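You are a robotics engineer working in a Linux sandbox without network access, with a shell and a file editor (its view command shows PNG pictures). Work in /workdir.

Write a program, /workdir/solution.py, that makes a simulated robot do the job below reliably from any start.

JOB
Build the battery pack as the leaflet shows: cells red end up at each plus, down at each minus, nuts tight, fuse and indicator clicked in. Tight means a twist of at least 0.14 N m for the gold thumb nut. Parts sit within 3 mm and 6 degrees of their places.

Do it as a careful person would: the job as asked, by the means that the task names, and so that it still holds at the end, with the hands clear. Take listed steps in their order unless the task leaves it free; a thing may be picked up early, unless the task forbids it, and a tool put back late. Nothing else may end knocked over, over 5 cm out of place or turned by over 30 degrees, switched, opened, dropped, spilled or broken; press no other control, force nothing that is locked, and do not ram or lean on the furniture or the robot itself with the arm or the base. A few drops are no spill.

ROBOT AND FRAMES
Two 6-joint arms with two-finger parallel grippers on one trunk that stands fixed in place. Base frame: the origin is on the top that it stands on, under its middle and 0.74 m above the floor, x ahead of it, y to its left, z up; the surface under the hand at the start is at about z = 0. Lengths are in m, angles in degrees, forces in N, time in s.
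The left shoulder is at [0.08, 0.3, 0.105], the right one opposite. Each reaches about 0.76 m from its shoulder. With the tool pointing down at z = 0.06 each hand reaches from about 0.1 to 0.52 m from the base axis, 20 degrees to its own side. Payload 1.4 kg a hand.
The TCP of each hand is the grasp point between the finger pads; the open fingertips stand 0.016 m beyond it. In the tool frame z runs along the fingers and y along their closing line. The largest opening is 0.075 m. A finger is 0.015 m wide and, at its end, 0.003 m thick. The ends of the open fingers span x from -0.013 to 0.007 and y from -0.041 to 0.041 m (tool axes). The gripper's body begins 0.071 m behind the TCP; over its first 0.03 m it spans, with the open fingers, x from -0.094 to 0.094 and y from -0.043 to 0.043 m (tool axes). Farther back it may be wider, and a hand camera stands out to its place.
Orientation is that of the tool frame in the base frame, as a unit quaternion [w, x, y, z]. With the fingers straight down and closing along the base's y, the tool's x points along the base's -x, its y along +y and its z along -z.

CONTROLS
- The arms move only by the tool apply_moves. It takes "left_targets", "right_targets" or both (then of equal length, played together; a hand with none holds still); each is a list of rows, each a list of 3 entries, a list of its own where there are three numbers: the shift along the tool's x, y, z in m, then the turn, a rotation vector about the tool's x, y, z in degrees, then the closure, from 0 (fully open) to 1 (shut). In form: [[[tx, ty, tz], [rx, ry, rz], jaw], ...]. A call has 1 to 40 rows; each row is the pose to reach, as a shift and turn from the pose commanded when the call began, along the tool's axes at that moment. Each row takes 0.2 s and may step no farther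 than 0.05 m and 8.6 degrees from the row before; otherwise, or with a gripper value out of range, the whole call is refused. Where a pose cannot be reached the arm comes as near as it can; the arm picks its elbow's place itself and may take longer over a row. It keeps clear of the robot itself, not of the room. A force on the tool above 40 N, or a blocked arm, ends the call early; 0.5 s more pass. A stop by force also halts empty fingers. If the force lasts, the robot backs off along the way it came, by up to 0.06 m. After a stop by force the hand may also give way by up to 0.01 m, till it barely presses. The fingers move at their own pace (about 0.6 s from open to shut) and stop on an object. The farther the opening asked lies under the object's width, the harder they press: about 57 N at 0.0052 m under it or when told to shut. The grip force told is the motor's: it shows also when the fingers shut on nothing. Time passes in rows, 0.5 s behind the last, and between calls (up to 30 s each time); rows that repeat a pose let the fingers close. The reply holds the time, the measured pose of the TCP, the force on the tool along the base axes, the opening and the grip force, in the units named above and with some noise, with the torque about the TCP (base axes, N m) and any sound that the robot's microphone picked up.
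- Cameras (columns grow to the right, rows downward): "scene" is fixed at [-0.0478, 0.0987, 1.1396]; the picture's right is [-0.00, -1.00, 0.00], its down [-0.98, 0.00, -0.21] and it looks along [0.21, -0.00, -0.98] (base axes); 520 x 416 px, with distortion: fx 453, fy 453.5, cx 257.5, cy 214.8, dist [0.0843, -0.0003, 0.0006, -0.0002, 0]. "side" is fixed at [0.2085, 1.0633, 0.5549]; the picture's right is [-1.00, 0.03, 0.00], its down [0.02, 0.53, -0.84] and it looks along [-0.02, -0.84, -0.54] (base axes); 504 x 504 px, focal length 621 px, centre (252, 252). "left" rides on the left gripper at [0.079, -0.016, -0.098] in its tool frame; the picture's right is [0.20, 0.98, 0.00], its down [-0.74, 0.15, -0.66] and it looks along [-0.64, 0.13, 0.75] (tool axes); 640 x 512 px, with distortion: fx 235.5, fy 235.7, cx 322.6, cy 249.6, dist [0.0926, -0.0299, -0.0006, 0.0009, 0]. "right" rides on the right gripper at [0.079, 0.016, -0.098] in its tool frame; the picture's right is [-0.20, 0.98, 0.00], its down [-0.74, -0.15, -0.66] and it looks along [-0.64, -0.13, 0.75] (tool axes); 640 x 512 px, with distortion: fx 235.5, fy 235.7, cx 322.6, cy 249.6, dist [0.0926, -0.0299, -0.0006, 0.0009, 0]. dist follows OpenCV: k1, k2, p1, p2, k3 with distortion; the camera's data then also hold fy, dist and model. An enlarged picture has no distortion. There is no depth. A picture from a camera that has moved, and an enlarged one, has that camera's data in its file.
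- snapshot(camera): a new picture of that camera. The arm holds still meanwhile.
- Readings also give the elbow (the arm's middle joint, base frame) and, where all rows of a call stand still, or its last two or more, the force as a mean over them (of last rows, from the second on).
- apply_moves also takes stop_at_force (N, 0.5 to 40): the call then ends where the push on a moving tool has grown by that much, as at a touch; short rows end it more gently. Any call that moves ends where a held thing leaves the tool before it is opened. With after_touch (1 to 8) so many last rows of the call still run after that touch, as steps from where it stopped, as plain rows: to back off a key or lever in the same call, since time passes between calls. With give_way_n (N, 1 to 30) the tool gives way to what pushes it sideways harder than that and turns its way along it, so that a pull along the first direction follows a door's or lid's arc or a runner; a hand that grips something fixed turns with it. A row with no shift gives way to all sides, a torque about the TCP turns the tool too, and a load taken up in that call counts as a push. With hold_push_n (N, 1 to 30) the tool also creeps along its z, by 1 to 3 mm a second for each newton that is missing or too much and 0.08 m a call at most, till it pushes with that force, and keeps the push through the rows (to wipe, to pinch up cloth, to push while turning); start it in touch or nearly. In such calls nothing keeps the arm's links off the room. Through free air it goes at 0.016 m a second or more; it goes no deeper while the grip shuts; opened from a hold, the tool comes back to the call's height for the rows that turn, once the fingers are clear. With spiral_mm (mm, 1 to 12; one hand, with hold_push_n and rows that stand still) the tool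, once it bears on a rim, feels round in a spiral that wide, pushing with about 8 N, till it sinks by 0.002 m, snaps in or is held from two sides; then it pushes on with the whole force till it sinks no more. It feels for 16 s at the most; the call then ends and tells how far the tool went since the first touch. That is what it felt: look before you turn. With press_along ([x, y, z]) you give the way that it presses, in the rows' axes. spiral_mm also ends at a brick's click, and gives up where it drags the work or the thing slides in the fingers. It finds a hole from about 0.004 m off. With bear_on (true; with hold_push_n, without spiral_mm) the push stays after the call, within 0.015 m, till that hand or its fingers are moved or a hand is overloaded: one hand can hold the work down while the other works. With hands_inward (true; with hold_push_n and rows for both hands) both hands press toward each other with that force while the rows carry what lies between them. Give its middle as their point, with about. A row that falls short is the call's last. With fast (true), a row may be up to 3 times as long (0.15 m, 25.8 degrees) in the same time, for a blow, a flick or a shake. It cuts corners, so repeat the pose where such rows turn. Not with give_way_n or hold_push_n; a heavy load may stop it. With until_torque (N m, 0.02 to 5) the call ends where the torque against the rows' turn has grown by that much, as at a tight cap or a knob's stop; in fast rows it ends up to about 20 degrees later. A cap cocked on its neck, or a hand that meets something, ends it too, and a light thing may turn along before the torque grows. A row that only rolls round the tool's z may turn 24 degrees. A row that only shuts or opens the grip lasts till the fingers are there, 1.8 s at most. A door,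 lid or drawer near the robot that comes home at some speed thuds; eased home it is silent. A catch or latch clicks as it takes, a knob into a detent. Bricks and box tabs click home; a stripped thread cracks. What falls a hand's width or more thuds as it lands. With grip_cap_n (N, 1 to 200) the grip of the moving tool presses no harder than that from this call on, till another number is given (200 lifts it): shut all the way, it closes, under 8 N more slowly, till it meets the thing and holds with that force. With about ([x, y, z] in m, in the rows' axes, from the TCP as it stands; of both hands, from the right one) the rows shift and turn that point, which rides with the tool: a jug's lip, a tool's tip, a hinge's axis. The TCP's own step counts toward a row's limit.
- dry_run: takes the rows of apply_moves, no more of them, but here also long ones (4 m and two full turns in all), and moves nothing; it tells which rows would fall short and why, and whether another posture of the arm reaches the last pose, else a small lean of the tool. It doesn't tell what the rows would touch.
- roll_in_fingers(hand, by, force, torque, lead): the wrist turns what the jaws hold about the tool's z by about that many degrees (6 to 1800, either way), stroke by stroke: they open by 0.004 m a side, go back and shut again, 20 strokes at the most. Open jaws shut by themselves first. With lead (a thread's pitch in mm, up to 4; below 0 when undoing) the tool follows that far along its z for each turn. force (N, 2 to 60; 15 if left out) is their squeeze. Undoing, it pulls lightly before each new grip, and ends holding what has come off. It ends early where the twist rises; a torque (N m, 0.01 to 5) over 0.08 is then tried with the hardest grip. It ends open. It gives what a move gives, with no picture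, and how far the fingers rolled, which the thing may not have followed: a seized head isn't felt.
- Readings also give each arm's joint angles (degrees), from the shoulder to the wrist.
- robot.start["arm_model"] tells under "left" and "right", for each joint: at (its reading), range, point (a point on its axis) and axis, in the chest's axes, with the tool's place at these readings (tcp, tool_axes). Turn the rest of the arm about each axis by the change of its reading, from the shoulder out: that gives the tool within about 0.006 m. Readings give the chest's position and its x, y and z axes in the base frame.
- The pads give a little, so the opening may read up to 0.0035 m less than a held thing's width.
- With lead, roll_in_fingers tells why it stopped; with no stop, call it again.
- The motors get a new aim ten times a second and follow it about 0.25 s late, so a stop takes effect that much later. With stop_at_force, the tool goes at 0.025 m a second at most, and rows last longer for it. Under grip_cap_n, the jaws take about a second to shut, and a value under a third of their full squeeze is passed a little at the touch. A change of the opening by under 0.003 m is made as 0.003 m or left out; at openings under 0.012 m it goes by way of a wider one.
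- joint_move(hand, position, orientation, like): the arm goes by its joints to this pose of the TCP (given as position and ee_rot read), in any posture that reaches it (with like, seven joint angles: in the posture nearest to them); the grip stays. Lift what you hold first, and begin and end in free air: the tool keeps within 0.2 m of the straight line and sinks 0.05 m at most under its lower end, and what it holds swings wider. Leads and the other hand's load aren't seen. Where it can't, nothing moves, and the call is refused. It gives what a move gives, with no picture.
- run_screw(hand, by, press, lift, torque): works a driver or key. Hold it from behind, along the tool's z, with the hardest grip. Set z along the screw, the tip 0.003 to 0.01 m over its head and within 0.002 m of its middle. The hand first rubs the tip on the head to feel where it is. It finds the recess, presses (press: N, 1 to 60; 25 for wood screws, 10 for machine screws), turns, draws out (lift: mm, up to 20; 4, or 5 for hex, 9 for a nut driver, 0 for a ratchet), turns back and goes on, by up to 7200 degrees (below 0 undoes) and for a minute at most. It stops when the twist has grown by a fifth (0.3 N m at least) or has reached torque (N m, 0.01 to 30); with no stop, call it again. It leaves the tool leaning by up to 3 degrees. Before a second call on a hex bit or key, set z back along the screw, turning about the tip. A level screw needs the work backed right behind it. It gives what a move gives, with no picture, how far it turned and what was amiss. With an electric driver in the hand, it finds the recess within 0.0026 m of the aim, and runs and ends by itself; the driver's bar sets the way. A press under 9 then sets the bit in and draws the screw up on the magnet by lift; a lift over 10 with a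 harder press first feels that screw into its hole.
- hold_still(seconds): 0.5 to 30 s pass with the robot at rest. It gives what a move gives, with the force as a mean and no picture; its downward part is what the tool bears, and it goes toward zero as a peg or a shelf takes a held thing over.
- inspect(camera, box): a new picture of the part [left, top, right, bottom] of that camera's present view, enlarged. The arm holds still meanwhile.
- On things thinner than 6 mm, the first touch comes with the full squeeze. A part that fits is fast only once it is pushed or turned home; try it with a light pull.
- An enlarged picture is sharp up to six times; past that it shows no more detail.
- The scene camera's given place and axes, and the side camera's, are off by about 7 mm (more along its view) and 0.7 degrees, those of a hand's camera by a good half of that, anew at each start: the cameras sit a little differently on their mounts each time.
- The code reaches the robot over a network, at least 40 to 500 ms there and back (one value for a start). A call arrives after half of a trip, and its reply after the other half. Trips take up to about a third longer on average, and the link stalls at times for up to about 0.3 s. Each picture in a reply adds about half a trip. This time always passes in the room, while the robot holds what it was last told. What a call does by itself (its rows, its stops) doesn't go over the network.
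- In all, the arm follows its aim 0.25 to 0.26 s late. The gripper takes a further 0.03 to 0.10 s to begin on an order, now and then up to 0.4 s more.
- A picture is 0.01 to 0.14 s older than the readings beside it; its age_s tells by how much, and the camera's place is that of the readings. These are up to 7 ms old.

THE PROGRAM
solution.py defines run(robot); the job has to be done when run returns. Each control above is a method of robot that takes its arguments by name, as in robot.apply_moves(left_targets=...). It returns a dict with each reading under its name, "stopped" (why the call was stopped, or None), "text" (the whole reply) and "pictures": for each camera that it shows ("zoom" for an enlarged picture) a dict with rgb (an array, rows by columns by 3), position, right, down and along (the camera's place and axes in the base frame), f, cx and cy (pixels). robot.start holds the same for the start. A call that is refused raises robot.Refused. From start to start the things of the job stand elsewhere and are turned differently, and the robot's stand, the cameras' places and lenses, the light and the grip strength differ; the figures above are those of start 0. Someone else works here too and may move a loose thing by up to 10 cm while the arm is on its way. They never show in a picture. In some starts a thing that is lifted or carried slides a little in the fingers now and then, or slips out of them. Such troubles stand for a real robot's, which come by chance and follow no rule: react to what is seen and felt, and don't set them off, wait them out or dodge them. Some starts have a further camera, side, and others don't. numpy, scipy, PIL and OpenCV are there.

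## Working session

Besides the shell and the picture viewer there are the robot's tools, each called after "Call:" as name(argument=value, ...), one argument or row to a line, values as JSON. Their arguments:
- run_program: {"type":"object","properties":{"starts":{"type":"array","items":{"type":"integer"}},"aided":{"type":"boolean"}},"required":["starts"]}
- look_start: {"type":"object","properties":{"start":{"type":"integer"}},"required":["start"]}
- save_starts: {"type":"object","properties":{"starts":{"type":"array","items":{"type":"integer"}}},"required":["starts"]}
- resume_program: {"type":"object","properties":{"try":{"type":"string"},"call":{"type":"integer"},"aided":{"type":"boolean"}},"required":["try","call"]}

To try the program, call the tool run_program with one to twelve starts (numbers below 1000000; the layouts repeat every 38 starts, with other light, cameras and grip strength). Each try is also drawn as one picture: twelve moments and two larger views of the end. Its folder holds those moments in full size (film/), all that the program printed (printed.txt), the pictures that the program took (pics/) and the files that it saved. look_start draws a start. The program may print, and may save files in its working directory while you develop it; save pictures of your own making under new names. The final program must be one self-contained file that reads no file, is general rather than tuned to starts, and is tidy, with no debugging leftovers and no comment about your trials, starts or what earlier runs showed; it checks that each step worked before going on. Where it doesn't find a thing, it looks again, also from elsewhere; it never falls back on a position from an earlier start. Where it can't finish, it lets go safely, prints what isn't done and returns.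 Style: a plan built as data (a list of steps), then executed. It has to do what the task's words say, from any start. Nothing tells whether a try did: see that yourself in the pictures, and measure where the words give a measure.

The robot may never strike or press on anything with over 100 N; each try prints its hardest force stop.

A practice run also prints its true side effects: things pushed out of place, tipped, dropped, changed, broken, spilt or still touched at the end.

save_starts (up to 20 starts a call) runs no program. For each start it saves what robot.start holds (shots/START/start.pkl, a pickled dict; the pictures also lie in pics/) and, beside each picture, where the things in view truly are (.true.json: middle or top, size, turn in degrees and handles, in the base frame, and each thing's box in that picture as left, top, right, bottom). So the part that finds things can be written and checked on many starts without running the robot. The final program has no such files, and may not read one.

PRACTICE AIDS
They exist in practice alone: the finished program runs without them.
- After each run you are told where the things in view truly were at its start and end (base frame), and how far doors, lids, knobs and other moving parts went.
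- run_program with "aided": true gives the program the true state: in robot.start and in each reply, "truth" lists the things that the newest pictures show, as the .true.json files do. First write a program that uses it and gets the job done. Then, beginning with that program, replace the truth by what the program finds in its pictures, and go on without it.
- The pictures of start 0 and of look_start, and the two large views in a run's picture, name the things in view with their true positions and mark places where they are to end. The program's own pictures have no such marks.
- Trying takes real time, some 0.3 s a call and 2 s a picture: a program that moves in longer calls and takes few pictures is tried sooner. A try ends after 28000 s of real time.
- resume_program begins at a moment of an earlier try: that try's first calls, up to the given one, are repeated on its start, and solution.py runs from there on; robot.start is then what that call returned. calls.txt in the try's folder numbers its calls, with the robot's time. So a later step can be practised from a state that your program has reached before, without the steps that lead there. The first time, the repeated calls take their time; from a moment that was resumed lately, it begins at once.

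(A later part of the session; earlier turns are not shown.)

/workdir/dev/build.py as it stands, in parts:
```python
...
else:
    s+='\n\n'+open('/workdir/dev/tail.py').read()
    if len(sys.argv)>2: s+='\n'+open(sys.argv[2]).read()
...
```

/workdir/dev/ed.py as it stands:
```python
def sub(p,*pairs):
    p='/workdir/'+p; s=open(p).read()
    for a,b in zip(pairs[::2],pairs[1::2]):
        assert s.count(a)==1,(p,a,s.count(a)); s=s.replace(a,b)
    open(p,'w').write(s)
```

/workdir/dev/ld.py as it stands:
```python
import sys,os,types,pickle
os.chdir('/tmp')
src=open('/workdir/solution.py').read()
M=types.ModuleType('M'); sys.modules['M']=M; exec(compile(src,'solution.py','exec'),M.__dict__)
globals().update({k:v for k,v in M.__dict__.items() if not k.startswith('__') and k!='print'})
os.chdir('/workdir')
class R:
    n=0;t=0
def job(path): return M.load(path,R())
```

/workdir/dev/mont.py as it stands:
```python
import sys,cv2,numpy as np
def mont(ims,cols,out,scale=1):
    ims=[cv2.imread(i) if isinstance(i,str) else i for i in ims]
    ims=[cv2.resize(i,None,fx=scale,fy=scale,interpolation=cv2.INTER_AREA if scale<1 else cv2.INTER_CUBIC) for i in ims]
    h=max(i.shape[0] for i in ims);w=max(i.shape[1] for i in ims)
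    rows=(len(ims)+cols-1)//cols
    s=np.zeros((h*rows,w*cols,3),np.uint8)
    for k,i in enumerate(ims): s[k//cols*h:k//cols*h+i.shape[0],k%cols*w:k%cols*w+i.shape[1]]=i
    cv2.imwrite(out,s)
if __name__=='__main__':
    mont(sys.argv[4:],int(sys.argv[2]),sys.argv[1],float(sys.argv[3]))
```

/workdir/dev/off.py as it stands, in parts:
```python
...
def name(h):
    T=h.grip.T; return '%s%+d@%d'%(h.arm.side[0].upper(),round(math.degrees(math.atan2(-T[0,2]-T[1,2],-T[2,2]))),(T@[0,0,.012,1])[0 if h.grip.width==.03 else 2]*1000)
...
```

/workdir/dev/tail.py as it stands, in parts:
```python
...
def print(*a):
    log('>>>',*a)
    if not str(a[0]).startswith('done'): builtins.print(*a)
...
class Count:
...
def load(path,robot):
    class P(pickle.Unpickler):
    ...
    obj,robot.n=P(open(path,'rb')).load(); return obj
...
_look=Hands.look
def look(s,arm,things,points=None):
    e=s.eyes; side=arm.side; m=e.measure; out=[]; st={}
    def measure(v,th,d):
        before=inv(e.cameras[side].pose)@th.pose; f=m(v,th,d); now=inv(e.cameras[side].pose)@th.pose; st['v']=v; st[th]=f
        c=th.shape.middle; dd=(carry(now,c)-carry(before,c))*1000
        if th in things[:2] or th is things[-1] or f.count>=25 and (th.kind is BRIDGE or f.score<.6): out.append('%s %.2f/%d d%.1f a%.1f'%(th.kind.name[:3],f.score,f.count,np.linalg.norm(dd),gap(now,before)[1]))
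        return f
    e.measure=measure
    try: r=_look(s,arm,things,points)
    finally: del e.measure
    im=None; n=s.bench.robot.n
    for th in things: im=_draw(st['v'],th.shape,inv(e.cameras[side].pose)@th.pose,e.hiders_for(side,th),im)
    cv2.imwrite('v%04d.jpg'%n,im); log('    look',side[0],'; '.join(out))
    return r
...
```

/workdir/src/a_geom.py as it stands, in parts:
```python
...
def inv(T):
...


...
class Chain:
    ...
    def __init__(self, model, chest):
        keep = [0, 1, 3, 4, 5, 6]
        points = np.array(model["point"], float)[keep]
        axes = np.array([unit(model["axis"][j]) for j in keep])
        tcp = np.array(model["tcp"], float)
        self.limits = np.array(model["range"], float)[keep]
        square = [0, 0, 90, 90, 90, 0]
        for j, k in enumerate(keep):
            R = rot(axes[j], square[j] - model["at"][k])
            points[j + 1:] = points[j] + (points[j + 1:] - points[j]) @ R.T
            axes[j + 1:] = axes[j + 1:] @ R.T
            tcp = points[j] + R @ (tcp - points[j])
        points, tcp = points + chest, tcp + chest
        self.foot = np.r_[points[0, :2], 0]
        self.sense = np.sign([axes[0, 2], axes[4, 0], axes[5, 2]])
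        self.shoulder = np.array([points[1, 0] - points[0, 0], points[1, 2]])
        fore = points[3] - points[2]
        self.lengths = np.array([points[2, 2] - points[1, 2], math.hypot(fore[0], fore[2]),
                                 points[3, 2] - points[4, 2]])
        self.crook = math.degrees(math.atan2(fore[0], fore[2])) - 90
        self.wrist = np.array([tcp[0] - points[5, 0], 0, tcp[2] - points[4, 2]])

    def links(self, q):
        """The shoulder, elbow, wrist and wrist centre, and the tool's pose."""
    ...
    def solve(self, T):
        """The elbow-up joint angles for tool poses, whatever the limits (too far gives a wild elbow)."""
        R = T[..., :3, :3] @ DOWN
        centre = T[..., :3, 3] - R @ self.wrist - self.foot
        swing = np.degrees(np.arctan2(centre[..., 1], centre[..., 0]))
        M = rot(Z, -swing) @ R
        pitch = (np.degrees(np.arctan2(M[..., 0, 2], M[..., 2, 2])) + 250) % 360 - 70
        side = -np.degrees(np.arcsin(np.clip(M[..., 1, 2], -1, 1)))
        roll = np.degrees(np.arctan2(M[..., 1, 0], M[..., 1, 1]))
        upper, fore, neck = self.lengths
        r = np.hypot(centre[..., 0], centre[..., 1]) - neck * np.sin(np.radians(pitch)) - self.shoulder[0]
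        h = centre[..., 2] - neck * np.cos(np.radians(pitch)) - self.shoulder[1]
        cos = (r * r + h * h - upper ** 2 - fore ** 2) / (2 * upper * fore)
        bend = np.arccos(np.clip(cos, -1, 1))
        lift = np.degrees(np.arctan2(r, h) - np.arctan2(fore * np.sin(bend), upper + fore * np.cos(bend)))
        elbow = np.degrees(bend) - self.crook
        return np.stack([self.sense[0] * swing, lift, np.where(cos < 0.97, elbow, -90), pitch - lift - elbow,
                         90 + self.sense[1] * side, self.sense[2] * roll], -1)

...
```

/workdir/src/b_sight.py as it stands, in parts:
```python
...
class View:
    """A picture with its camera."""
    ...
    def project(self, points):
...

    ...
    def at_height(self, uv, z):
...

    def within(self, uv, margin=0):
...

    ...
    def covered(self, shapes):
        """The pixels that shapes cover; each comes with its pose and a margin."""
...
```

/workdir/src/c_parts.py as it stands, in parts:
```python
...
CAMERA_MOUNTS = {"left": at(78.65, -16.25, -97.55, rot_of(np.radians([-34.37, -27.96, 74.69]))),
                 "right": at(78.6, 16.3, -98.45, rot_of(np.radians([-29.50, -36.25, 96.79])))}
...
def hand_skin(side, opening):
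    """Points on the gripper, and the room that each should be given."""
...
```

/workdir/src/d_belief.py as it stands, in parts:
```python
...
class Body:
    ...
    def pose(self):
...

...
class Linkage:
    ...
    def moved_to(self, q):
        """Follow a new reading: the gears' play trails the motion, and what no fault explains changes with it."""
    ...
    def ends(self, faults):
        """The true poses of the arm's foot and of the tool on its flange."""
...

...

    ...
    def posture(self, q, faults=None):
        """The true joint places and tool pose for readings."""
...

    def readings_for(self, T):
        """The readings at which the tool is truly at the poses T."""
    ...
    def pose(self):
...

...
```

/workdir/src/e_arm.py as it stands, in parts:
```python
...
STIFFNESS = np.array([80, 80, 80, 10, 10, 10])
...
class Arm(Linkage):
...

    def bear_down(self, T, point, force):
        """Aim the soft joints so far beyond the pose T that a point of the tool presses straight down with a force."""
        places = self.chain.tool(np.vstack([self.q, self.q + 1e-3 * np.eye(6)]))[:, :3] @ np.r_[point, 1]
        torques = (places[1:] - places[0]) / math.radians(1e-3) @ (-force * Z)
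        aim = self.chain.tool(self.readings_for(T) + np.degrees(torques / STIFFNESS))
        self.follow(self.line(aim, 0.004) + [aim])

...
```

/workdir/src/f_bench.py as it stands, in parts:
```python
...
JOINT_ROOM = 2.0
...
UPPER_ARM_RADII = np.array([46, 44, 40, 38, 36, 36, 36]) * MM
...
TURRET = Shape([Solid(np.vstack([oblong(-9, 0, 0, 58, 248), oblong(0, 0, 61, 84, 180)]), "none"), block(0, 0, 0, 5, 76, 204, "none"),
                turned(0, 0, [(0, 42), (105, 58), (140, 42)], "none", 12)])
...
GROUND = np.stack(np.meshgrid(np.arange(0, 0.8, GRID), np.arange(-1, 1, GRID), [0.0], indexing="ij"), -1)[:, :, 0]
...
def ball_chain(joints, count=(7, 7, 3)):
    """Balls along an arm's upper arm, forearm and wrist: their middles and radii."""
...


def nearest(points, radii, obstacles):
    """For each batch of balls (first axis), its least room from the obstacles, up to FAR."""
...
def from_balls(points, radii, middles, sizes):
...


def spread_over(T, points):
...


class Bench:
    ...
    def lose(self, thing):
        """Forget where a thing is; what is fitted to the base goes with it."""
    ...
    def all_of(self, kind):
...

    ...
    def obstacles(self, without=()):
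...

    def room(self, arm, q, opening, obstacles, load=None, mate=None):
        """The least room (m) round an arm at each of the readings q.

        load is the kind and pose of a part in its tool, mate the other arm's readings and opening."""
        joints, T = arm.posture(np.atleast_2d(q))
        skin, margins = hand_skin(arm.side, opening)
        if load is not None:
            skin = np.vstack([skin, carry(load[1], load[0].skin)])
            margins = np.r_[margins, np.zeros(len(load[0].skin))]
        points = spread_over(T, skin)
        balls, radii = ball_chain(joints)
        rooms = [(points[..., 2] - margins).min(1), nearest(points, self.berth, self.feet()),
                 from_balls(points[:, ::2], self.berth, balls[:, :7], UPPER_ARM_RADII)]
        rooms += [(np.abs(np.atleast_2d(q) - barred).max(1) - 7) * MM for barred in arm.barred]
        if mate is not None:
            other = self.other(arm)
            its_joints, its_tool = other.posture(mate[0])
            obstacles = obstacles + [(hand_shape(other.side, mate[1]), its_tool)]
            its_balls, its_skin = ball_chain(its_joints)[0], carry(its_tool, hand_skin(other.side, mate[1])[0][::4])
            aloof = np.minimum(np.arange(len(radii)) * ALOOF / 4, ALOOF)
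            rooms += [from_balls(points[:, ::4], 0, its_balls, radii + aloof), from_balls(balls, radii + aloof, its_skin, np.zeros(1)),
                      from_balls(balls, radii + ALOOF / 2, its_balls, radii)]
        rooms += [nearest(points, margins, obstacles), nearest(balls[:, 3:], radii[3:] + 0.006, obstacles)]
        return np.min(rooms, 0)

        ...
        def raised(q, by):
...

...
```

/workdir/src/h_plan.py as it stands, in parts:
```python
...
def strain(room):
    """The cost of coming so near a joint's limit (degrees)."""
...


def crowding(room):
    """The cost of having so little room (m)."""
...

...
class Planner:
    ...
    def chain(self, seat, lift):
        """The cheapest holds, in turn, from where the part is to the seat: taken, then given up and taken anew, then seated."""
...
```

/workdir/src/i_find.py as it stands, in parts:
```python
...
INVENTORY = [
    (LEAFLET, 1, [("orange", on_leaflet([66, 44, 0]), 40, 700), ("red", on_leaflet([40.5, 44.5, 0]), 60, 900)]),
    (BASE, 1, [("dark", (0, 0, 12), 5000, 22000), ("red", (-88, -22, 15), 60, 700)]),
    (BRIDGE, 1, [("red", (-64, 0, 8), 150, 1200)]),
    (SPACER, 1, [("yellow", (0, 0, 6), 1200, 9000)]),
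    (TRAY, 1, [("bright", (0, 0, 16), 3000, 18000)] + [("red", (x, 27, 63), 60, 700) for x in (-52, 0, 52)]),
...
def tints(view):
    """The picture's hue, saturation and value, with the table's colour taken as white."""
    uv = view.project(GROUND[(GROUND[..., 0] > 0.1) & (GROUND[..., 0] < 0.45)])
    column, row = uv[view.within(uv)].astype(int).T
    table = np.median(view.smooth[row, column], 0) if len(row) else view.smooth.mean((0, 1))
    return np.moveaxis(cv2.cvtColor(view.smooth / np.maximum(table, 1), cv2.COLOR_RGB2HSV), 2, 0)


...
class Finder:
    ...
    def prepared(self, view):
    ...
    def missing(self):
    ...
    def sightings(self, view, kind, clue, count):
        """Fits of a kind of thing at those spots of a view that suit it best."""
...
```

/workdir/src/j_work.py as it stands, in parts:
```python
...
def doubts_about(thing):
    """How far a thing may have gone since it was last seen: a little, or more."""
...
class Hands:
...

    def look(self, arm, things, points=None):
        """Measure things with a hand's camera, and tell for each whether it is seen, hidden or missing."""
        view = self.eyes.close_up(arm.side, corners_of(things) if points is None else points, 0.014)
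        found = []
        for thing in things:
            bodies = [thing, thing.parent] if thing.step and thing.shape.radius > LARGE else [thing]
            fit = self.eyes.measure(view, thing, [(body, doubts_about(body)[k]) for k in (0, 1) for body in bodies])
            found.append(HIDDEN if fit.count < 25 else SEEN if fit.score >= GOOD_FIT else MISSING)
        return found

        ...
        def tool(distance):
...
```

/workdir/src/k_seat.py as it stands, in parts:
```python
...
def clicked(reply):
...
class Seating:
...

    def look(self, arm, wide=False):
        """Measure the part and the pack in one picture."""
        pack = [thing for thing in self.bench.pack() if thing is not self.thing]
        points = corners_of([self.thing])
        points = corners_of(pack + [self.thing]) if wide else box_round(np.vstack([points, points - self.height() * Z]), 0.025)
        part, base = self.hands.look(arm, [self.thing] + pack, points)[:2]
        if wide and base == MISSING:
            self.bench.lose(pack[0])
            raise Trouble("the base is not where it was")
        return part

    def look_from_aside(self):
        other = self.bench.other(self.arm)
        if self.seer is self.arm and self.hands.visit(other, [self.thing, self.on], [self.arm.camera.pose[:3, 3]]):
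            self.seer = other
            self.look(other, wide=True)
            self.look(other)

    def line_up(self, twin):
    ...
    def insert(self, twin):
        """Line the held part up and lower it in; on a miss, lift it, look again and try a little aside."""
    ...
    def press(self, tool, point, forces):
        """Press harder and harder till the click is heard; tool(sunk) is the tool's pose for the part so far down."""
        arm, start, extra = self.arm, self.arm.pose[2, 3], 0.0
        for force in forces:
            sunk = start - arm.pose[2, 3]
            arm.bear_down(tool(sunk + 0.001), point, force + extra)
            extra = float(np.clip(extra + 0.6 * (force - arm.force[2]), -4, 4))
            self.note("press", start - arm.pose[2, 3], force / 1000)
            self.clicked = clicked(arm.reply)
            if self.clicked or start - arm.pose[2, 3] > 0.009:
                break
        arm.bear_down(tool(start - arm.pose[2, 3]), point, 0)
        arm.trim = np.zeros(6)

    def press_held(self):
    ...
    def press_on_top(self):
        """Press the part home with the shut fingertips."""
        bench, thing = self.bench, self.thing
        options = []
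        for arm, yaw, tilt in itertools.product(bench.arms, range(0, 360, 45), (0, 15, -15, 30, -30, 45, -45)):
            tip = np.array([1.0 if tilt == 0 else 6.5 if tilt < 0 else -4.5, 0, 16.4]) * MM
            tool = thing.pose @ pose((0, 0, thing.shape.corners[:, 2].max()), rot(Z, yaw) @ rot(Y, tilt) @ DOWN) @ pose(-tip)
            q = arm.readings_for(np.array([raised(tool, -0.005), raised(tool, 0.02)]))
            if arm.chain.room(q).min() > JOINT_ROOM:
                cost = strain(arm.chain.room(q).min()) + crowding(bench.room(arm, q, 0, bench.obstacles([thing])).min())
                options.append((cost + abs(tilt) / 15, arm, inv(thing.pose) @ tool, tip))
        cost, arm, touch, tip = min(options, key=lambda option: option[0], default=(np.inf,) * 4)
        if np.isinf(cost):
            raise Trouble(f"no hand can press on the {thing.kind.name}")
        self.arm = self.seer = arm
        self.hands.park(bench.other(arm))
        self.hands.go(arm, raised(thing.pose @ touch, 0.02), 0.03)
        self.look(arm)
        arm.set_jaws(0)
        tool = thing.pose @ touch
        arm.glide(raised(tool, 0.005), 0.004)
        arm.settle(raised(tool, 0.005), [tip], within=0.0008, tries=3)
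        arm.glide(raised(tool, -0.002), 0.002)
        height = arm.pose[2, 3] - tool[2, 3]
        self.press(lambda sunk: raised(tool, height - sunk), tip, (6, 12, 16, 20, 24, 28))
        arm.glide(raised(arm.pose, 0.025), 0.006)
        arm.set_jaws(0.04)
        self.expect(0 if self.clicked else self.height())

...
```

View /workdir/view/m.png

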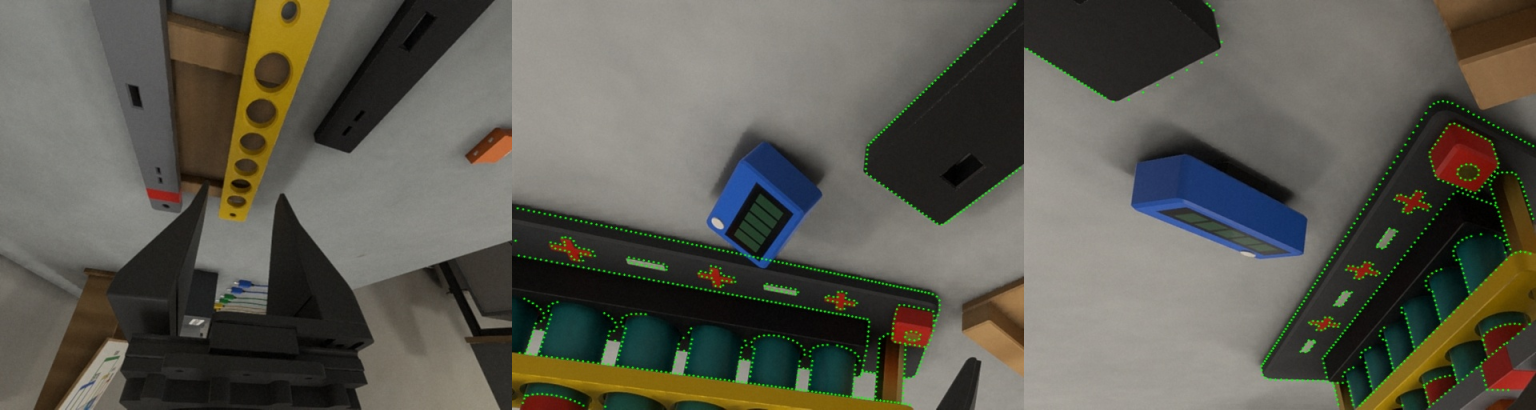

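```bash
cd /workdir && cat > dev/fv.py <<'E'
"""python3 dev/fv.py run state call kindindex side: rerun the finder on the picture behind f<call>.jpg"""
import sys,glob; sys.path.insert(0,'/workdir/dev')
from ld import *
import json
from PIL import Image
def picture(run,name):
    ref=cv2.imread(f'runs/{run}/{name}').astype(float)
    n=int(name[1:5])
    fs=[f for f in glob.glob(f'runs/{run}/pics/*.png') if n-5<=int(os.path.basename(f).split('_')[0])<n+400]
    f=min((np.abs(im-ref).mean(),f) for f in fs for im in [cv2.imread(f)] if im.shape==ref.shape)[1]
    p=json.load(open(f[:-3]+'json')); p['rgb']=np.array(Image.open(f).convert('RGB')); return View(p)
if __name__=='__main__':
    run,state,call,k,side=sys.argv[1:6]
    j=job(f'/workdir/runs/{run}/{state}.pkl'); kind,count,clues=INVENTORY[int(k)]
    v=picture(run,'f%04d.jpg'%int(call)); arm=j.bench.arms[side=='right']; arm.moved_to(arm.chain.solve(v.told@inv(CAMERA_MOUNTS[side])))
    v.name=side; v.pose=arm.camera.pose
    th=j.bench.all_of(kind)[0]; print(th.pose[:3,3]); j.bench.lose(th)
    v=j.finder.prepared(v); mid,a=v.spots[clues[0][0]]; pl=v.at_height(mid,clues[0][1][2]/1000)
    print(mid,pl,a*np.linalg.norm(pl-v.pose[:3,3],axis=1)**2*1e6)
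    for t in j.bench.things: print(t.kind.name, v.covered([(t.shape,t.pose,0.001)])[mid[:,1].astype(int),mid[:,0].astype(int)])
    print([s.merit for s in j.finder.sightings(v,kind,clues[0],1)]); print(arm.chain.limits,arm.chain.crook)
    h,s,val=tints(v); print(h[250,300],s[250,300],val[250,300])
E
OMP_NUM_THREADS=1 python3 dev/fv.py 037_start22 s12_842 846 6 left
```

```text
[ 0.18  0.19 -0.  ]
[[321.39 229.49]
 [ 99.   344.  ]
 [ 87.5  351.  ]
 [ 99.47 352.15]
 [ 18.85 380.55]
 [ 33.45 489.18]
 [131.62 504.03]
 [215.   510.  ]
 [  4.   510.5 ]] [[ 0.17  0.21  0.01]
 [ 0.15  0.12  0.01]
 [ 0.15  0.11  0.01]
 [ 0.15  0.11  0.01]
 [ 0.14  0.08  0.01]
 [ 0.16 -0.    0.01]
 [ 0.19  0.01  0.01]
 [ 0.22  0.03  0.01]
 [ 0.16 -0.03  0.01]] [27035.01     1.41     2.6      6.44     3.85    70.22   129.25     2.42     6.02]
leaflet [False False False False False False False False False]
cell tray [False False False False False False False False False]
fuse holder [False False False False False False False False False]
rest [False False False False False False False False False]
fuse [False False False False False False False False False]
base [False  True  True  True  True False False False False]
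bridge [False False False False False False False False False]
spacer [False False False False False  True  True  True  True]
cell [False False False False False False False False False]
cell [False False False False False False False False False]
cell [False False False False  True False False False False]
cell [False  True  True  True False  True False False False]
cell [False False False False False False False  True False]
cell [False False False False False False  True False False]
nut [False False False False False False False False False]
nut [False False False False False False False False False]
[]
[[-148.  173.]
 [ -88.  118.]
 [   2.  175.]
 [ -88.   88.]
 [   2.  178.]
 [-118.  118.]] -13.764831623909245
224.12372 0.5074495 0.29532912
```

```bash
cd /workdir && ls runs/037_start22/film runs/037_start22/*.pkl | tr '\n' ' ' | sed 's#runs/037_start22/##g'; python3 dev/mont.py view/m.png 3 0.8 runs/037_start22/v0672.jpg runs/037_start22/v0688.jpg runs/037_start22/v0732.jpg runs/037_start22/v0903.jpg runs/037_start22/v0911.jpg runs/037_start22/v0922.jpg; cat src/h_plan.py
```

```text
m0169_cel.pkl m0179_cel.pkl m0215_cel.pkl m0225_cel.pkl m0255_cel.pkl m0732_bas.pkl m0732_bri.pkl m0732_cel.pkl m0732_nut.pkl m0732_spa.pkl m0900_bas.pkl m0903_bas.pkl m0915_bas.pkl s10_552.pkl s11_628.pkl s12_842.pkl s1_71.pkl s2_106.pkl s3_136.pkl s4_179.pkl s5_225.pkl s6_269.pkl s7_302.pkl s8_333.pkl s9_438.pkl  film: 00_0s.png 01_57s.png 02_106s.png 03_152s.png 04_213s.png 05_335s.png 06_468s.png 07_714s.png 08_837s.png 09_985s.png 10_1217s.png 11_1405s.png import heapq
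import itertools

from g_eyes import *

# ------------------------------------------------- which hand holds it how

JAW_SPARE = 0.016
HOVER, AIR_BACK = 0.035, 0.04
EXCHANGE_COST = 5.0


def in_mm(length):
    return int(round(length / MM))


def strain(room):
    """The cost of coming so near a joint's limit (degrees)."""
    return np.where(room > JOINT_ROOM, np.maximum(9 - room, 0) ** 2 / 25 + 0.2 / (1 + np.abs(room) / 10), np.inf)


def crowding(room):
    """The cost of having so little room (m)."""
    return np.where(room > -0.0012, (np.maximum(0.005 - room, 0) / 0.003) ** 2, np.inf)


def backed(T, way):
    return T @ pose((0, 0, -way))


def raised(T, way):
    return shifted(T, way * Z)


class Hold:
    """An arm's grip on a part that is at a place; grasp is the tool's pose in the part's frame."""

    def __init__(self, arm, grip, place, twin, cost):
        self.arm, self.grip, self.place, self.twin, self.cost = arm, grip, place, twin, cost
        self.grasp = twin @ grip.T
        self.tool = place @ self.grasp
        self.opening = grip.width + JAW_SPARE
        self.in_air = False


class Planner:
    """Finds the holds by which a part gets from where it is to its seat, changing hands or grips if it must."""

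    def __init__(self, bench, thing):
        self.bench, self.thing, self.kind = bench, thing, thing.kind
        self.obstacles = bench.obstacles([thing])
        self.banks, self.tables = {}, {}

    def strains(self, arm, grip, places, away, way):
        """For each place and twin of the part, the strain of holding it there and going so far away."""
        tools = places[:, None] @ self.kind.twins @ grip.T
        cost = np.full(tools.shape[:2], np.inf)
        near = arm.chain.room(arm.chain.solve(tools)) > -7
        near[:, 1:] &= not grip.rough
        if near.any():
            q = arm.readings_for(np.stack([tools[near], away(tools[near], way)]))
            cost[near] = strain(arm.chain.room(q).min(0)) + np.abs(q[0, :, 5]) / 600
        return cost

    def crowded(self, hold, lift):
        """The cost of the want of room to take a part up from a place, or to put it there."""
        arm, room = hold.arm, self.bench.room
        q = arm.readings_for(np.array([raised(hold.tool, h) for h in (0, 0.012, 0.026, lift)]))
        least = room(arm, q, in_mm(hold.opening), self.obstacles + [(self.kind.shape, hold.place)]).min()
        if least > -0.0012:
            least = min(least, room(arm, q[:1], in_mm(hold.grip.width), self.obstacles)[0],
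                        room(arm, q[-1:], in_mm(hold.grip.width), self.obstacles, (self.kind, inv(hold.grasp)))[0] + 0.003)
        return float(crowding(least))

    def hold_at(self, arm, grip, place, lift):
        """The best of an arm's holds with one grip at a place."""
        cost = self.strains(arm, grip, place[None], raised, lift)[0]
        best = None
        for k in np.argsort(cost):
            if cost[k] >= (best.cost if best else np.inf):
                break
            hold = Hold(arm, grip, place, self.kind.twins[k], cost[k])
            hold.cost += self.crowded(hold, lift)
            if hold.cost < (best.cost if best else np.inf):
                best = hold
        return best

    def bank(self, where):
        """Places at which the part may change hands."""
        if where not in self.banks:
            rng = self.bench.rng
            if where == "air":
                count = 12000 // len(self.kind.twins) + 600
                middles = rng.uniform([0.16, -0.14, 0.11], [0.42, 0.14, 0.26], (count, 3))
                places = pose(middles, Rotation.random(count, rng).as_matrix()) @ pose(-self.kind.shape.middle)
            else:
                rest = min(self.kind.rests, key=lambda rest: angle(rest[2, :3], self.thing.pose[2, :3]))
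                if self.kind is CELL and abs(rest[2, 2]) < 0.5:
                    rest = self.kind.rests[0]
                yaws = [0] if self.kind.round else range(0, 360 // len(self.kind.twins), 20)
                places = np.array([flat(x, y, 0, yaw) @ rest for x, y in self.bench.free_spots(self.kind) for yaw in yaws])
            self.banks[where] = places.reshape(-1, 4, 4)
        return self.banks[where]

    def table(self, where, arm, grip):
        key = (where, arm, grip)
        if key not in self.tables:
            away, way = (backed, AIR_BACK) if where == "air" else (raised, HOVER)
            self.tables[key] = self.strains(arm, grip, self.bank(where), away, way)
        return self.tables[key]

    def on_table(self, giver, taker):
        """The holds for standing the part on a free spot and taking it anew."""
        cost = self.table("table", *giver).min(1, initial=np.inf) + self.table("table", *taker).min(1, initial=np.inf)
        best = (np.inf, None, None)
        for k in np.argsort(cost)[:6]:
            if cost[k] + 0.3 < best[0]:
                put = self.hold_at(*giver, self.bank("table")[k], HOVER)
                take = put and self.hold_at(*taker, self.bank("table")[k], HOVER)
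                if take and put.cost + take.cost < best[0]:
                    best = (put.cost + take.cost, put, take)
        return best

    def hands_apart(self, giver, taker):
        """For each twin of the taker's grip, the cost of the want of room between the hands and round the part."""
        (first, held), (second, grip) = giver, taker
        tools = self.kind.twins @ grip.T
        least = np.inf
        for shut, wide in ((held.width, grip.width + JAW_SPARE), (held.width + JAW_SPARE, grip.width)):
            skin, margins = hand_skin(second.side, in_mm(wide))
            others = [(hand_shape(first.side, in_mm(shut)), held.T)] + [(self.kind.shape, pose())] * (wide > grip.width)
            least = np.minimum(least, nearest(spread_over(tools, skin), margins, others) - 0.002)
        return crowding(least)

    def in_air(self, giver, taker):
        """The holds for passing the part from hand to hand."""
        best = (np.inf, None, None)
        apart = self.hands_apart(giver, taker)
        if np.isinf(apart).all():
            return best
        twins, count = self.kind.twins, len(self.kind.twins)
        gives, takes = self.table("air", *giver), self.table("air", *taker)
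        useful = np.flatnonzero(np.isfinite(gives.min(1) + takes.min(1)))
        cost = gives[useful, :, None] + takes[useful, None, :] + apart[(np.arange(count) - np.arange(count)[:, None]) % count]
        cost += 4 * self.bank("air")[useful, 2, 3][:, None, None]
        pairs = cost.reshape(len(useful), count * count)
        for k in np.argsort(pairs.min(1))[:12]:
            i, j = divmod(pairs[k].argmin(), count)
            if pairs[k].min() + 0.3 < best[0]:
                place = self.bank("air")[useful[k]] @ twins[i]
                give, take = Hold(*giver, place, twins[0], 0), Hold(*taker, place, twins[(j - i) % count], 0)
                total = pairs[k].min() + self.crowded_in_air(give, take)
                best = min(best, (total, give, take), key=lambda option: option[0])
        return best

    def crowded_in_air(self, give, take):
        q = [hold.arm.readings_for(np.array([hold.tool, backed(hold.tool, AIR_BACK)])) for hold in (give, take)]
        least = np.inf
        for hold, own, mate, theirs in ((give, q[0], take, q[1]), (take, q[1], give, q[0])):
            wide, load = in_mm(hold.opening), (self.kind, inv(hold.grasp))
            least = min(least, self.bench.room(hold.arm, own, wide, self.obstacles, load).min() - 0.012,
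                        self.bench.room(hold.arm, own, wide, [], None, (theirs[0], in_mm(mate.grip.width))).min())
        return float(crowding(least))

    def rough_grips(self):
        """Grips from all round on a small part as it lies."""
        corners = carry(self.thing.pose, self.kind.shape.corners)
        middle, low = carry(self.thing.pose, self.kind.shape.middle), corners[:, 2].min()
        for yaw, tilt in itertools.product(range(0, 360, 15), (0, 15, -15, 30, -30, -45, -60)):
            across = (corners - middle) @ rot(Z, yaw)[:, 1]
            grip = pinch(np.r_[middle[:2], low + 0.006] / MM, yaw, tilt, 2 * np.abs(across).max() / MM, depth=2.5 - abs(tilt) / 30)
            if grip.width < FULL_OPENING - JAW_SPARE:
                yield Grip(inv(self.thing.pose) @ grip.T, grip.width, grip.depth, abs(tilt) / 30 + grip.width / 0.01, rough=True)

    def first_holds(self, grips):
        holds = (self.hold_at(arm, grip, self.thing.pose, HOVER) for grip in grips for arm in self.bench.arms)
        return [hold for hold in holds if hold]

    def chain(self, seat, lift):
        """The cheapest holds, in turn, from where the part is to the seat: taken, then given up and taken anew, then seated."""
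        arms, thing = self.bench.arms, self.thing
        holder = thing.parent if isinstance(thing.parent, Arm) else None
        nodes = [(arm, grip) for arm in arms for grip in self.kind.grips]
        if holder:
            starts = [Hold(holder, holder.grip_now(), thing.pose, np.eye(4), 0.0)]
        else:
            starts = self.first_holds(self.kind.grips) or sorted(
                self.first_holds(self.rough_grips()), key=lambda hold: hold.cost + hold.grip.cost)[:6]
        last = nodes + [(holder, starts[0].grip)] if holder and not holder.grip.rough else nodes
        ends = {node: self.hold_at(*node, seat, lift) for node in last}
        ends = {node: hold for node, hold in ends.items() if hold}
        if not starts or not ends:
            raise Trouble(f"no hand can {'seat' if starts else 'take'} the {self.kind.name}")
        least = min(hold.cost + node[1].cost for node, hold in ends.items())

        def to_go(node):
            return min(ends[node].cost if node in ends else np.inf, EXCHANGE_COST + least)

        order = itertools.count()
        queue = [(hold.cost + hold.grip.cost + to_go((hold.arm, hold.grip)), next(order), hold.cost + hold.grip.cost, [hold], None)
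                 for hold in starts]
        heapq.heapify(queue)
        reached, tried, best = set(), 0, (np.inf, None)
        while queue and queue[0][0] + tried / 60 < best[0] and tried < 1500:
            _, _, cost, holds, coming = heapq.heappop(queue)
            node = (holds[-1].arm, holds[-1].grip)
            if coming is None and node not in reached:
                reached.add(node)
                if node in ends and cost + ends[node].cost < best[0]:
                    best = (cost + ends[node].cost, holds + [ends[node]])
                for other in nodes if len(holds) < 7 else ():
                    for way in (self.in_air,) * (other[0] is not node[0] and not node[1].rough) + (self.on_table,):
                        rough = cost + EXCHANGE_COST + other[1].cost + 0.5
                        heapq.heappush(queue, (rough + to_go(other), next(order), cost, holds, (way, other)))
            elif coming is not None and coming[1] not in reached:
                way, other = coming
                extra, give, take = way(node, other)
                tried += 1
                if take:
                    give.in_air = way == self.in_air
                    cost += EXCHANGE_COST + other[1].cost + extra
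                    heapq.heappush(queue, (cost + to_go(other), next(order), cost, holds + [give, take], None))
        self.tried = tried
        if best[1] is None:
            raise Trouble(f"no way was found to bring the {self.kind.name} to its seat")
        self.total = best[0]
        return best[1]
```

View /workdir/view/m.png

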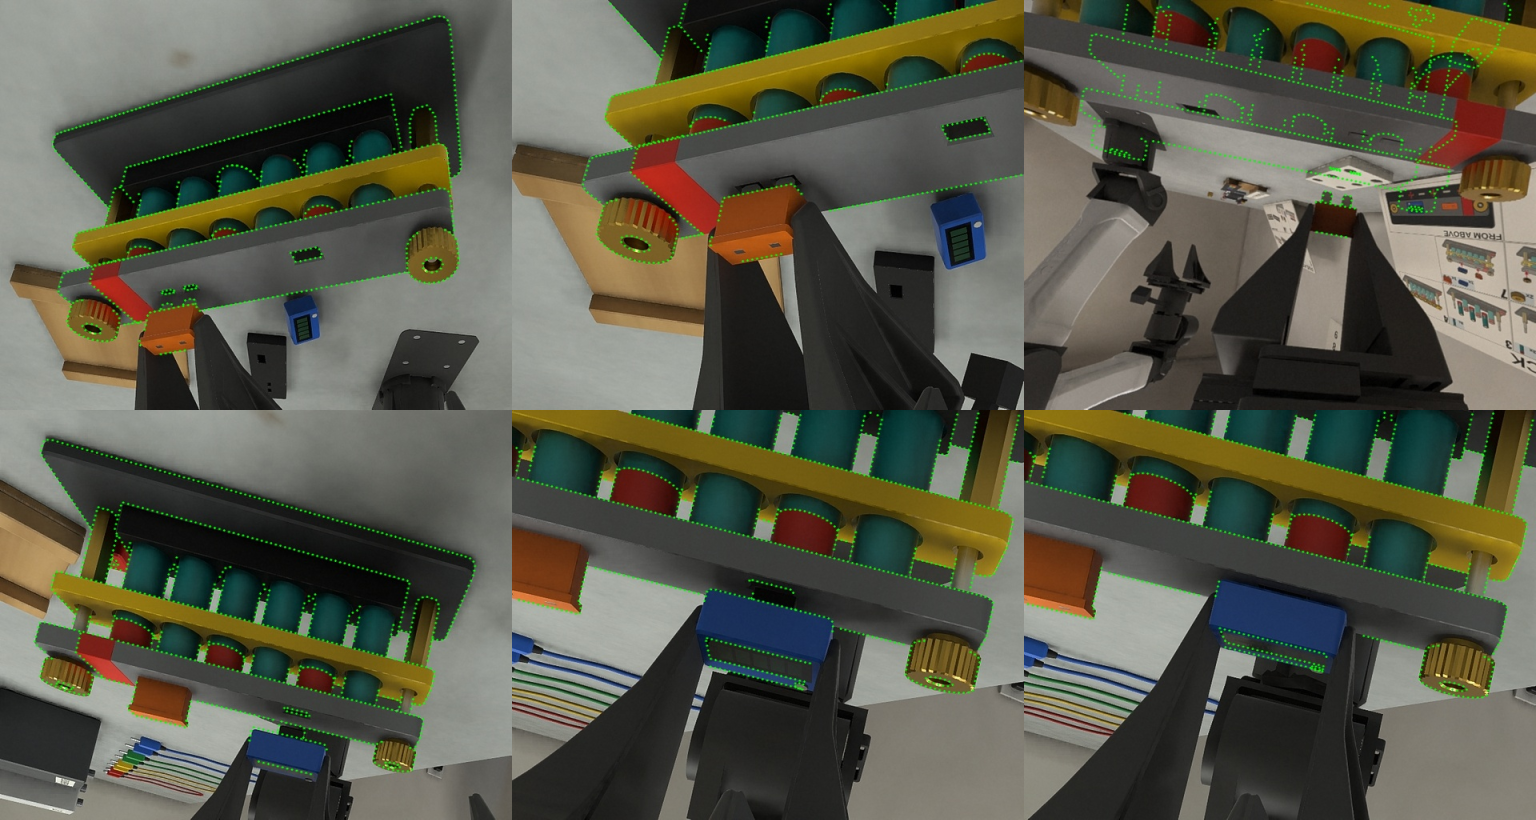

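```bash
cd /workdir && sed -n '/^def hand_shape/,$p' src/c_parts.py | head -60; cat > /tmp/t2.py <<'E'
import sys; sys.path.insert(0,'/workdir/dev')
from fv import *
j=job('/workdir/runs/037_start22/s11_628.pkl'); arm=j.bench.arms[0]; b=j.bench
for name,drops in (('v0669.jpg',(0,13,20,30)),('v0748.jpg',(0,5,10))):
    v=picture('037_start22',name); T=v.told@inv(CAMERA_MOUNTS['left'])
    for d in drops:
        q=arm.chain.solve(raised(T,-d/1000))
        for f in (arm.faults*0,arm.faults):
            joints,TT=arm.posture(q[None],f); skin,m=hand_skin('left',25); pts=spread_over(TT,skin); balls,radii=ball_chain(joints)
            feet=[(TURRET,arm.ends(f)[0]@pose(arm.chain.foot))]
            print(name,d,q,'turret %.1f upper %.1f neck-turret %.1f neck-upper %.1f'%(nearest(pts,0,feet)[0]*1000,from_balls(pts,0,balls[:,:7],UPPER_ARM_RADII)[0]*1000,nearest(balls[:,13:],radii[13:],feet)[0]*1000,from_balls(balls[:,-1:],radii[-1:],balls[:,:7],UPPER_ARM_RADII)[0]*1000))
E
OMP_NUM_THREADS=1 python3 /tmp/t2.py; ls dev runs | tr '\n' ' '
```

```text
def hand_shape(side, opening):
    """The gripper in its tool frame for an opening in mm: fingertips first, then finger blades, then the rest."""
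    def section(sign, z, far, near, thick):
        y = opening / 2 + 0.035 * (16 - max(z, -42))
        return [[far, sign * y, z], [near, sign * y, z], [near, sign * (y + thick), z], [far + thick, sign * (y + thick), z]]

    solids = [Solid(section(sign, *upper) + section(sign, *lower), "dark" if k < 2 else "none")
              for k, (upper, lower) in enumerate(zip(FINGER, FINGER[1:])) for sign in (-1, 1)]
    y = CAMERA_MOUNTS[side][1, 3] / MM
    return Shape(solids + [block(-44, 0, -90, -62, 104, max(86, opening + 52), "none"),
                           turned(-44, 0, [(-170, 32), (-90, 32)], "none", 12), block(-82, 0, -112, -88, 28, 40, "none"),
                           block(80, y, -118, -92, 26, 26, "none"), block(28, y / 2, -128, -106, 84, 30, "none")])


@lru_cache(maxsize=None)
def hand_skin(side, opening):
    """Points on the gripper, and the room that each should be given."""
    sizes = [(3.5, 0.0)] * 2 + [(7, 1.5)] * 2 + [(13, 5.0)] * 7
    skins = [(solid.skin(spacing * MM), room * MM) for solid, (spacing, room) in zip(hand_shape(side, opening).solids, sizes)]
    return np.vstack([p for p, _ in skins]), np.concatenate([np.full(len(p), room) for p, room in skins])
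v0669.jpg 0 [ 38.   -39.39 151.79  13.42  68.21 -16.18] turret 30.0 upper 55.6 neck-turret 30.0 neck-upper 107.7
v0669.jpg 0 [ 38.   -39.39 151.79  13.42  68.21 -16.18] turret 30.0 upper 60.6 neck-turret 30.0 neck-upper 111.8
v0669.jpg 13 [ 38.   -38.6  154.53   9.9   68.21 -16.18] turret 30.0 upper 58.8 neck-turret 30.0 neck-upper 99.4
v0669.jpg 13 [ 38.   -38.6  154.53   9.9   68.21 -16.18] turret 30.0 upper 63.1 neck-turret 30.0 neck-upper 103.5
v0669.jpg 20 [ 38.   -38.05 155.98   7.89  68.21 -16.18] turret 30.0 upper 60.8 neck-turret 30.0 neck-upper 95.2
v0669.jpg 20 [ 38.   -38.05 155.98   7.89  68.21 -16.18] turret 30.0 upper 65.1 neck-turret 30.0 neck-upper 99.3
v0669.jpg 30 [ 38.   -37.07 158.01   4.89  68.21 -16.18] turret 30.0 upper 62.5 neck-turret 30.0 neck-upper 89.5
v0669.jpg 30 [ 38.   -37.07 158.01   4.89  68.21 -16.18] turret 30.0 upper 66.5 neck-turret 30.0 neck-upper 93.6
v0748.jpg 0 [ 32.98 -46.84 145.75  36.57  69.95 -20.51] turret 15.5 upper 4.8 neck-turret 30.0 neck-upper 105.7
v0748.jpg 0 [ 32.98 -46.84 145.75  36.57  69.95 -20.51] turret 23.5 upper 11.7 neck-turret 30.0 neck-upper 110.0
v0748.jpg 5 [ 32.98 -46.95 146.92  35.51  69.95 -20.51] turret 13.4 upper 3.6 neck-turret 30.0 neck-upper 101.7
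v0748.jpg 5 [ 32.98 -46.95 146.92  35.51  69.95 -20.51] turret 21.6 upper 10.3 neck-turret 30.0 neck-upper 106.0
v0748.jpg 10 [ 32.98 -47.04 148.08  34.44  69.95 -20.51] turret 11.4 upper 2.9 neck-turret 30.0 neck-upper 97.8
v0748.jpg 10 [ 32.98 -47.04 148.08  34.44  69.95 -20.51] turret 19.6 upper 9.4 neck-turret 30.0 neck-upper 102.1
dev: __pycache__ an1.py armdata.pkl armfit.py armfit2.py armfit3.py armfit4.py basefits.pkl build.py bundle.py drv.py ed.py fnd.py fric.py fric2.py fv.py g_base.pkl geo.py geo2.py geo3.py geo4.py geo5.py kin0.py ld.py mont.py nutx.py off.py opt.py rect.py selfc.py selfd.py selfe.py selff.py stiff.py survey.py survey2.py t1.py t2.py t3.py t4.py tail.py why.py xl2.py xlib.py  runs: 002_start1 004_start0 005_start0 006_start0 007_start0 008_start0 009_start0 010_start14 011_start7 012_start7 013_start7 014_start4 015_start4 016_start4 017_start4 018_start4 019_start4 020_start4 021_start4 022_start4 023_start4 023_start7 024_start4 025_start7 026_start4 027_start4 028_start4 029_start7 030_start0 030_start30 031_start1 031_start10 031_start19 031_start24 031_start3 031_start30 031_start31 031_start33 031_start35 031_start8 032_start1 033_start1 034_start1 035_start6 036_start0 036_start22 037_start22 037_start3 
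```

```bash
cd /workdir && grep -E "stroke|STEP (8|9|10|11)" runs/037_start22/log.txt | cut -c1-150 | tail -14; cat > /tmp/e.py <<'E'
import sys; sys.path.insert(0,'/workdir/dev')
from ed import sub
sub('src/a_geom.py','''        self.wrist = np.array([tcp[0]''','''        self.limits[2, 0] = max(self.limits[2, 0], 13 - self.crook)
        self.wrist = np.array([tcp[0]''',
'whatever the limits (too far gives a wild elbow)','whatever the limits (too far gives a straight elbow)',
'lift, np.where(cos < 0.97, elbow, -90), pitch','lift, elbow, pitch')
sub('src/i_find.py','''    uv = view.project(GROUND[(GROUND[..., 0] > 0.1) & (GROUND[..., 0] < 0.45)])
    column, row = uv[view.within(uv)].astype(int).T
''','''    uv = np.mgrid[:view.size[0]:8, :view.size[1]:8].reshape(2, -1).T
    places = view.at_height(uv, 0.0)
    column, row = uv[(places[:, 0] > 0.08) & (places[:, 0] < 0.45) & (np.abs(places[:, 1]) < 1)].T
''')
sub('src/j_work.py','''    def look(self, arm, things, points=None):
        """Measure things with a hand's camera, and tell for each whether it is seen, hidden or missing."""
''','''    def look(self, arm, things, points=None, untouched=()):
        """Measure things with a hand's camera, and tell for each whether it is seen, hidden or missing."""
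''','''            fit = self.eyes.measure(view, thing, [(body, doubts_about(body)[k]) for k in (0, 1) for body in bodies])
''','''            doubts = [(body, doubts_about(body)[k]) for k in range(1 if thing in untouched else 2) for body in bodies]
            fit = self.eyes.measure(view, thing, doubts)
''')
sub('src/k_seat.py','''    def look(self, arm, wide=False):''','''    def look(self, arm, wide=False, untouched=False):''',
'''[self.thing] + pack, points)[:2]''','''[self.thing] + pack, points, [self.thing] * untouched)[:2]''',
'''            self.look(other, wide=True)
            self.look(other)
''','''            self.look(other, wide=True, untouched=True)
            self.look(other, untouched=True)
''','''            arm.bear_down(tool(sunk + 0.001), point, force + extra)
            extra''','''            try:
                arm.bear_down(tool(sunk + 0.001), point, force + extra)
            except Trouble:
                return
            finally:
                self.clicked = clicked(arm.reply)
            extra''','''            self.clicked = clicked(arm.reply)
            if self.clicked or start''','''            if self.clicked or start''',
'''        arm.bear_down(tool(start - arm.pose[2, 3]), point, 0)
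        arm.trim = np.zeros(6)
''','''        arm.bear_down(tool(start - arm.pose[2, 3]), point, 0)
''','''        arm, start, extra = self.arm, self.arm.pose[2, 3], 0.0
''','''        arm, start, extra = self.arm, self.arm.pose[2, 3], 0.0
        arm.trim = np.zeros(6)
''','''            q = arm.readings_for(np.array([raised(tool, -0.005), raised(tool, 0.02)]))
            if arm.chain.room(q).min() > JOINT_ROOM:
                cost = strain(arm.chain.room(q).min()) + crowding(bench.room(arm, q, 0, bench.obstacles([thing])).min())
''','''            q = arm.readings_for(np.array([raised(tool, -0.005), raised(tool, 0.02)]))
            if arm.chain.room(q).min() > JOINT_ROOM:
                pressing = q[:1] + arm.lean(q[0], tip, 24)
                cost = strain(arm.chain.room(q).min()) + crowding(bench.room(arm, q, 0, bench.obstacles([thing])).min())
                cost += 8 * (min(arm.chain.room(pressing), bench.room_from_itself(arm, pressing, hand_skin(arm.side, 0)[0]))[0] < 0)
'''.replace("(min(arm.chain.room(pressing), bench.room_from_itself(arm, pressing, hand_skin(arm.side, 0)[0]))[0] < 0)","(min(arm.chain.room(pressing)[0], bench.self_room(arm, pressing, hand_skin(arm.side, 0)[0])[0]) < 0)"))
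sub('src/e_arm.py','''    def bear_down(self, T, point, force):
        """Aim the soft joints so far beyond the pose T that a point of the tool presses straight down with a force."""
        places = self.chain.tool(np.vstack([self.q, self.q + 1e-3 * np.eye(6)]))[:, :3] @ np.r_[point, 1]
        torques = (places[1:] - places[0]) / math.radians(1e-3) @ (-force * Z)
        aim = self.chain.tool(self.readings_for(T) + np.degrees(torques / STIFFNESS))
''','''    def lean(self, q, point, force):
        """How far beyond the readings q the soft joints must aim for a point of the tool to press straight down with a force."""
        places = self.chain.tool(np.vstack([q, q + 1e-3 * np.eye(6)]))[:, :3] @ np.r_[point, 1]
        return np.degrees((places[1:] - places[0]) / math.radians(1e-3) @ (-force * Z) / STIFFNESS)

    def bear_down(self, T, point, force):
        aim = self.chain.tool(self.readings_for(T) + self.lean(self.q, point, force))
''')
sub('src/f_bench.py','''    def room(self, arm, q, opening, obstacles, load=None, mate=None):''','''    def self_room(self, arm, q, skin):
        """The room between points on a tool and its own arm, as the robot reckons it from the readings q."""
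        joints, T = arm.chain.links(q)
        points = spread_over(T, skin)
        return np.minimum(nearest(points, self.berth, [(TURRET, pose(arm.chain.foot))]),
                          from_balls(points[:, ::2], self.berth, ball_chain(joints)[0][:, :7], UPPER_ARM_RADII))

    def room(self, arm, q, opening, obstacles, load=None, mate=None):''',
'''        joints, T = arm.posture(np.atleast_2d(q))
''','''        q = np.atleast_2d(q)
        joints, T = arm.posture(q)
''','''nearest(points, self.berth, self.feet()),
                 from_balls(points[:, ::2], self.berth, balls[:, :7], UPPER_ARM_RADII)]
        rooms += [(np.abs(np.atleast_2d(q) - barred)''','''nearest(points, self.berth - 0.004, self.feet()), self.self_room(arm, q, skin)]
        rooms += [(np.abs(q - barred)''')
sub('dev/tail.py','def look(s,arm,things,points=None):','def look(s,arm,things,points=None,*more):','r=_look(s,arm,things,points)','r=_look(s,arm,things,points,*more)')
E
python3 /tmp/e.py && python3 dev/build.py && OMP_NUM_THREADS=1 python3 dev/fv.py 037_start22 s12_842 846 6 left | tail -9 | head -2
```

```text
c490 t731     stroke 240 h 4.54 [0.03] l tilt 0
c499 t745     stroke 240 h 3.82 [0.04] l tilt 0
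c508 t758     stroke 240 h 3.13 [0.05] l tilt 0
c517 t772     stroke 240 h 2.45 [0.] l tilt 0
c526 t786     stroke 240 h 1.82 [0.03] l tilt 0
c535 t800     stroke 240 h 1.19 [0.02] l tilt 0
c544 t813     stroke 240 h 0.54 [0.06] l tilt 0
c551 t822     stroke 85 h 0.33 [0.05] l tilt 0
c552 t824 STEP 10 both nuts tight real 568
c572 t849     stroke 180 h -0.35 [0.03 0.01 0.05 0.05 0.03 0.07 0.03 0.03] l tilt 0
c592 t876     stroke 180 h 0.11 [0.07 0.04 0.03 0.   0.04 0.04 0.06 0.06] l tilt 0
c613 t902     stroke 160 h -0.41 [0.02 0.03 0.04 0.07 0.05 0.22 0.25 0.35] l tilt 0
c627 t919     stroke 40 h 0.14 [0.25 0.22 0.34] l tilt 0
c628 t921 STEP 11 fuse clicked in real 657
2808 lines
nut [False]
[0.9602969567345698, 0.5622342197523214, 0.7671084529744219, 0.4126855523985063, 0.9598854523748106, 0.39744424554750213, 0.7676792763752329, 0.46803240092959314, 0.4434728939951278]
```

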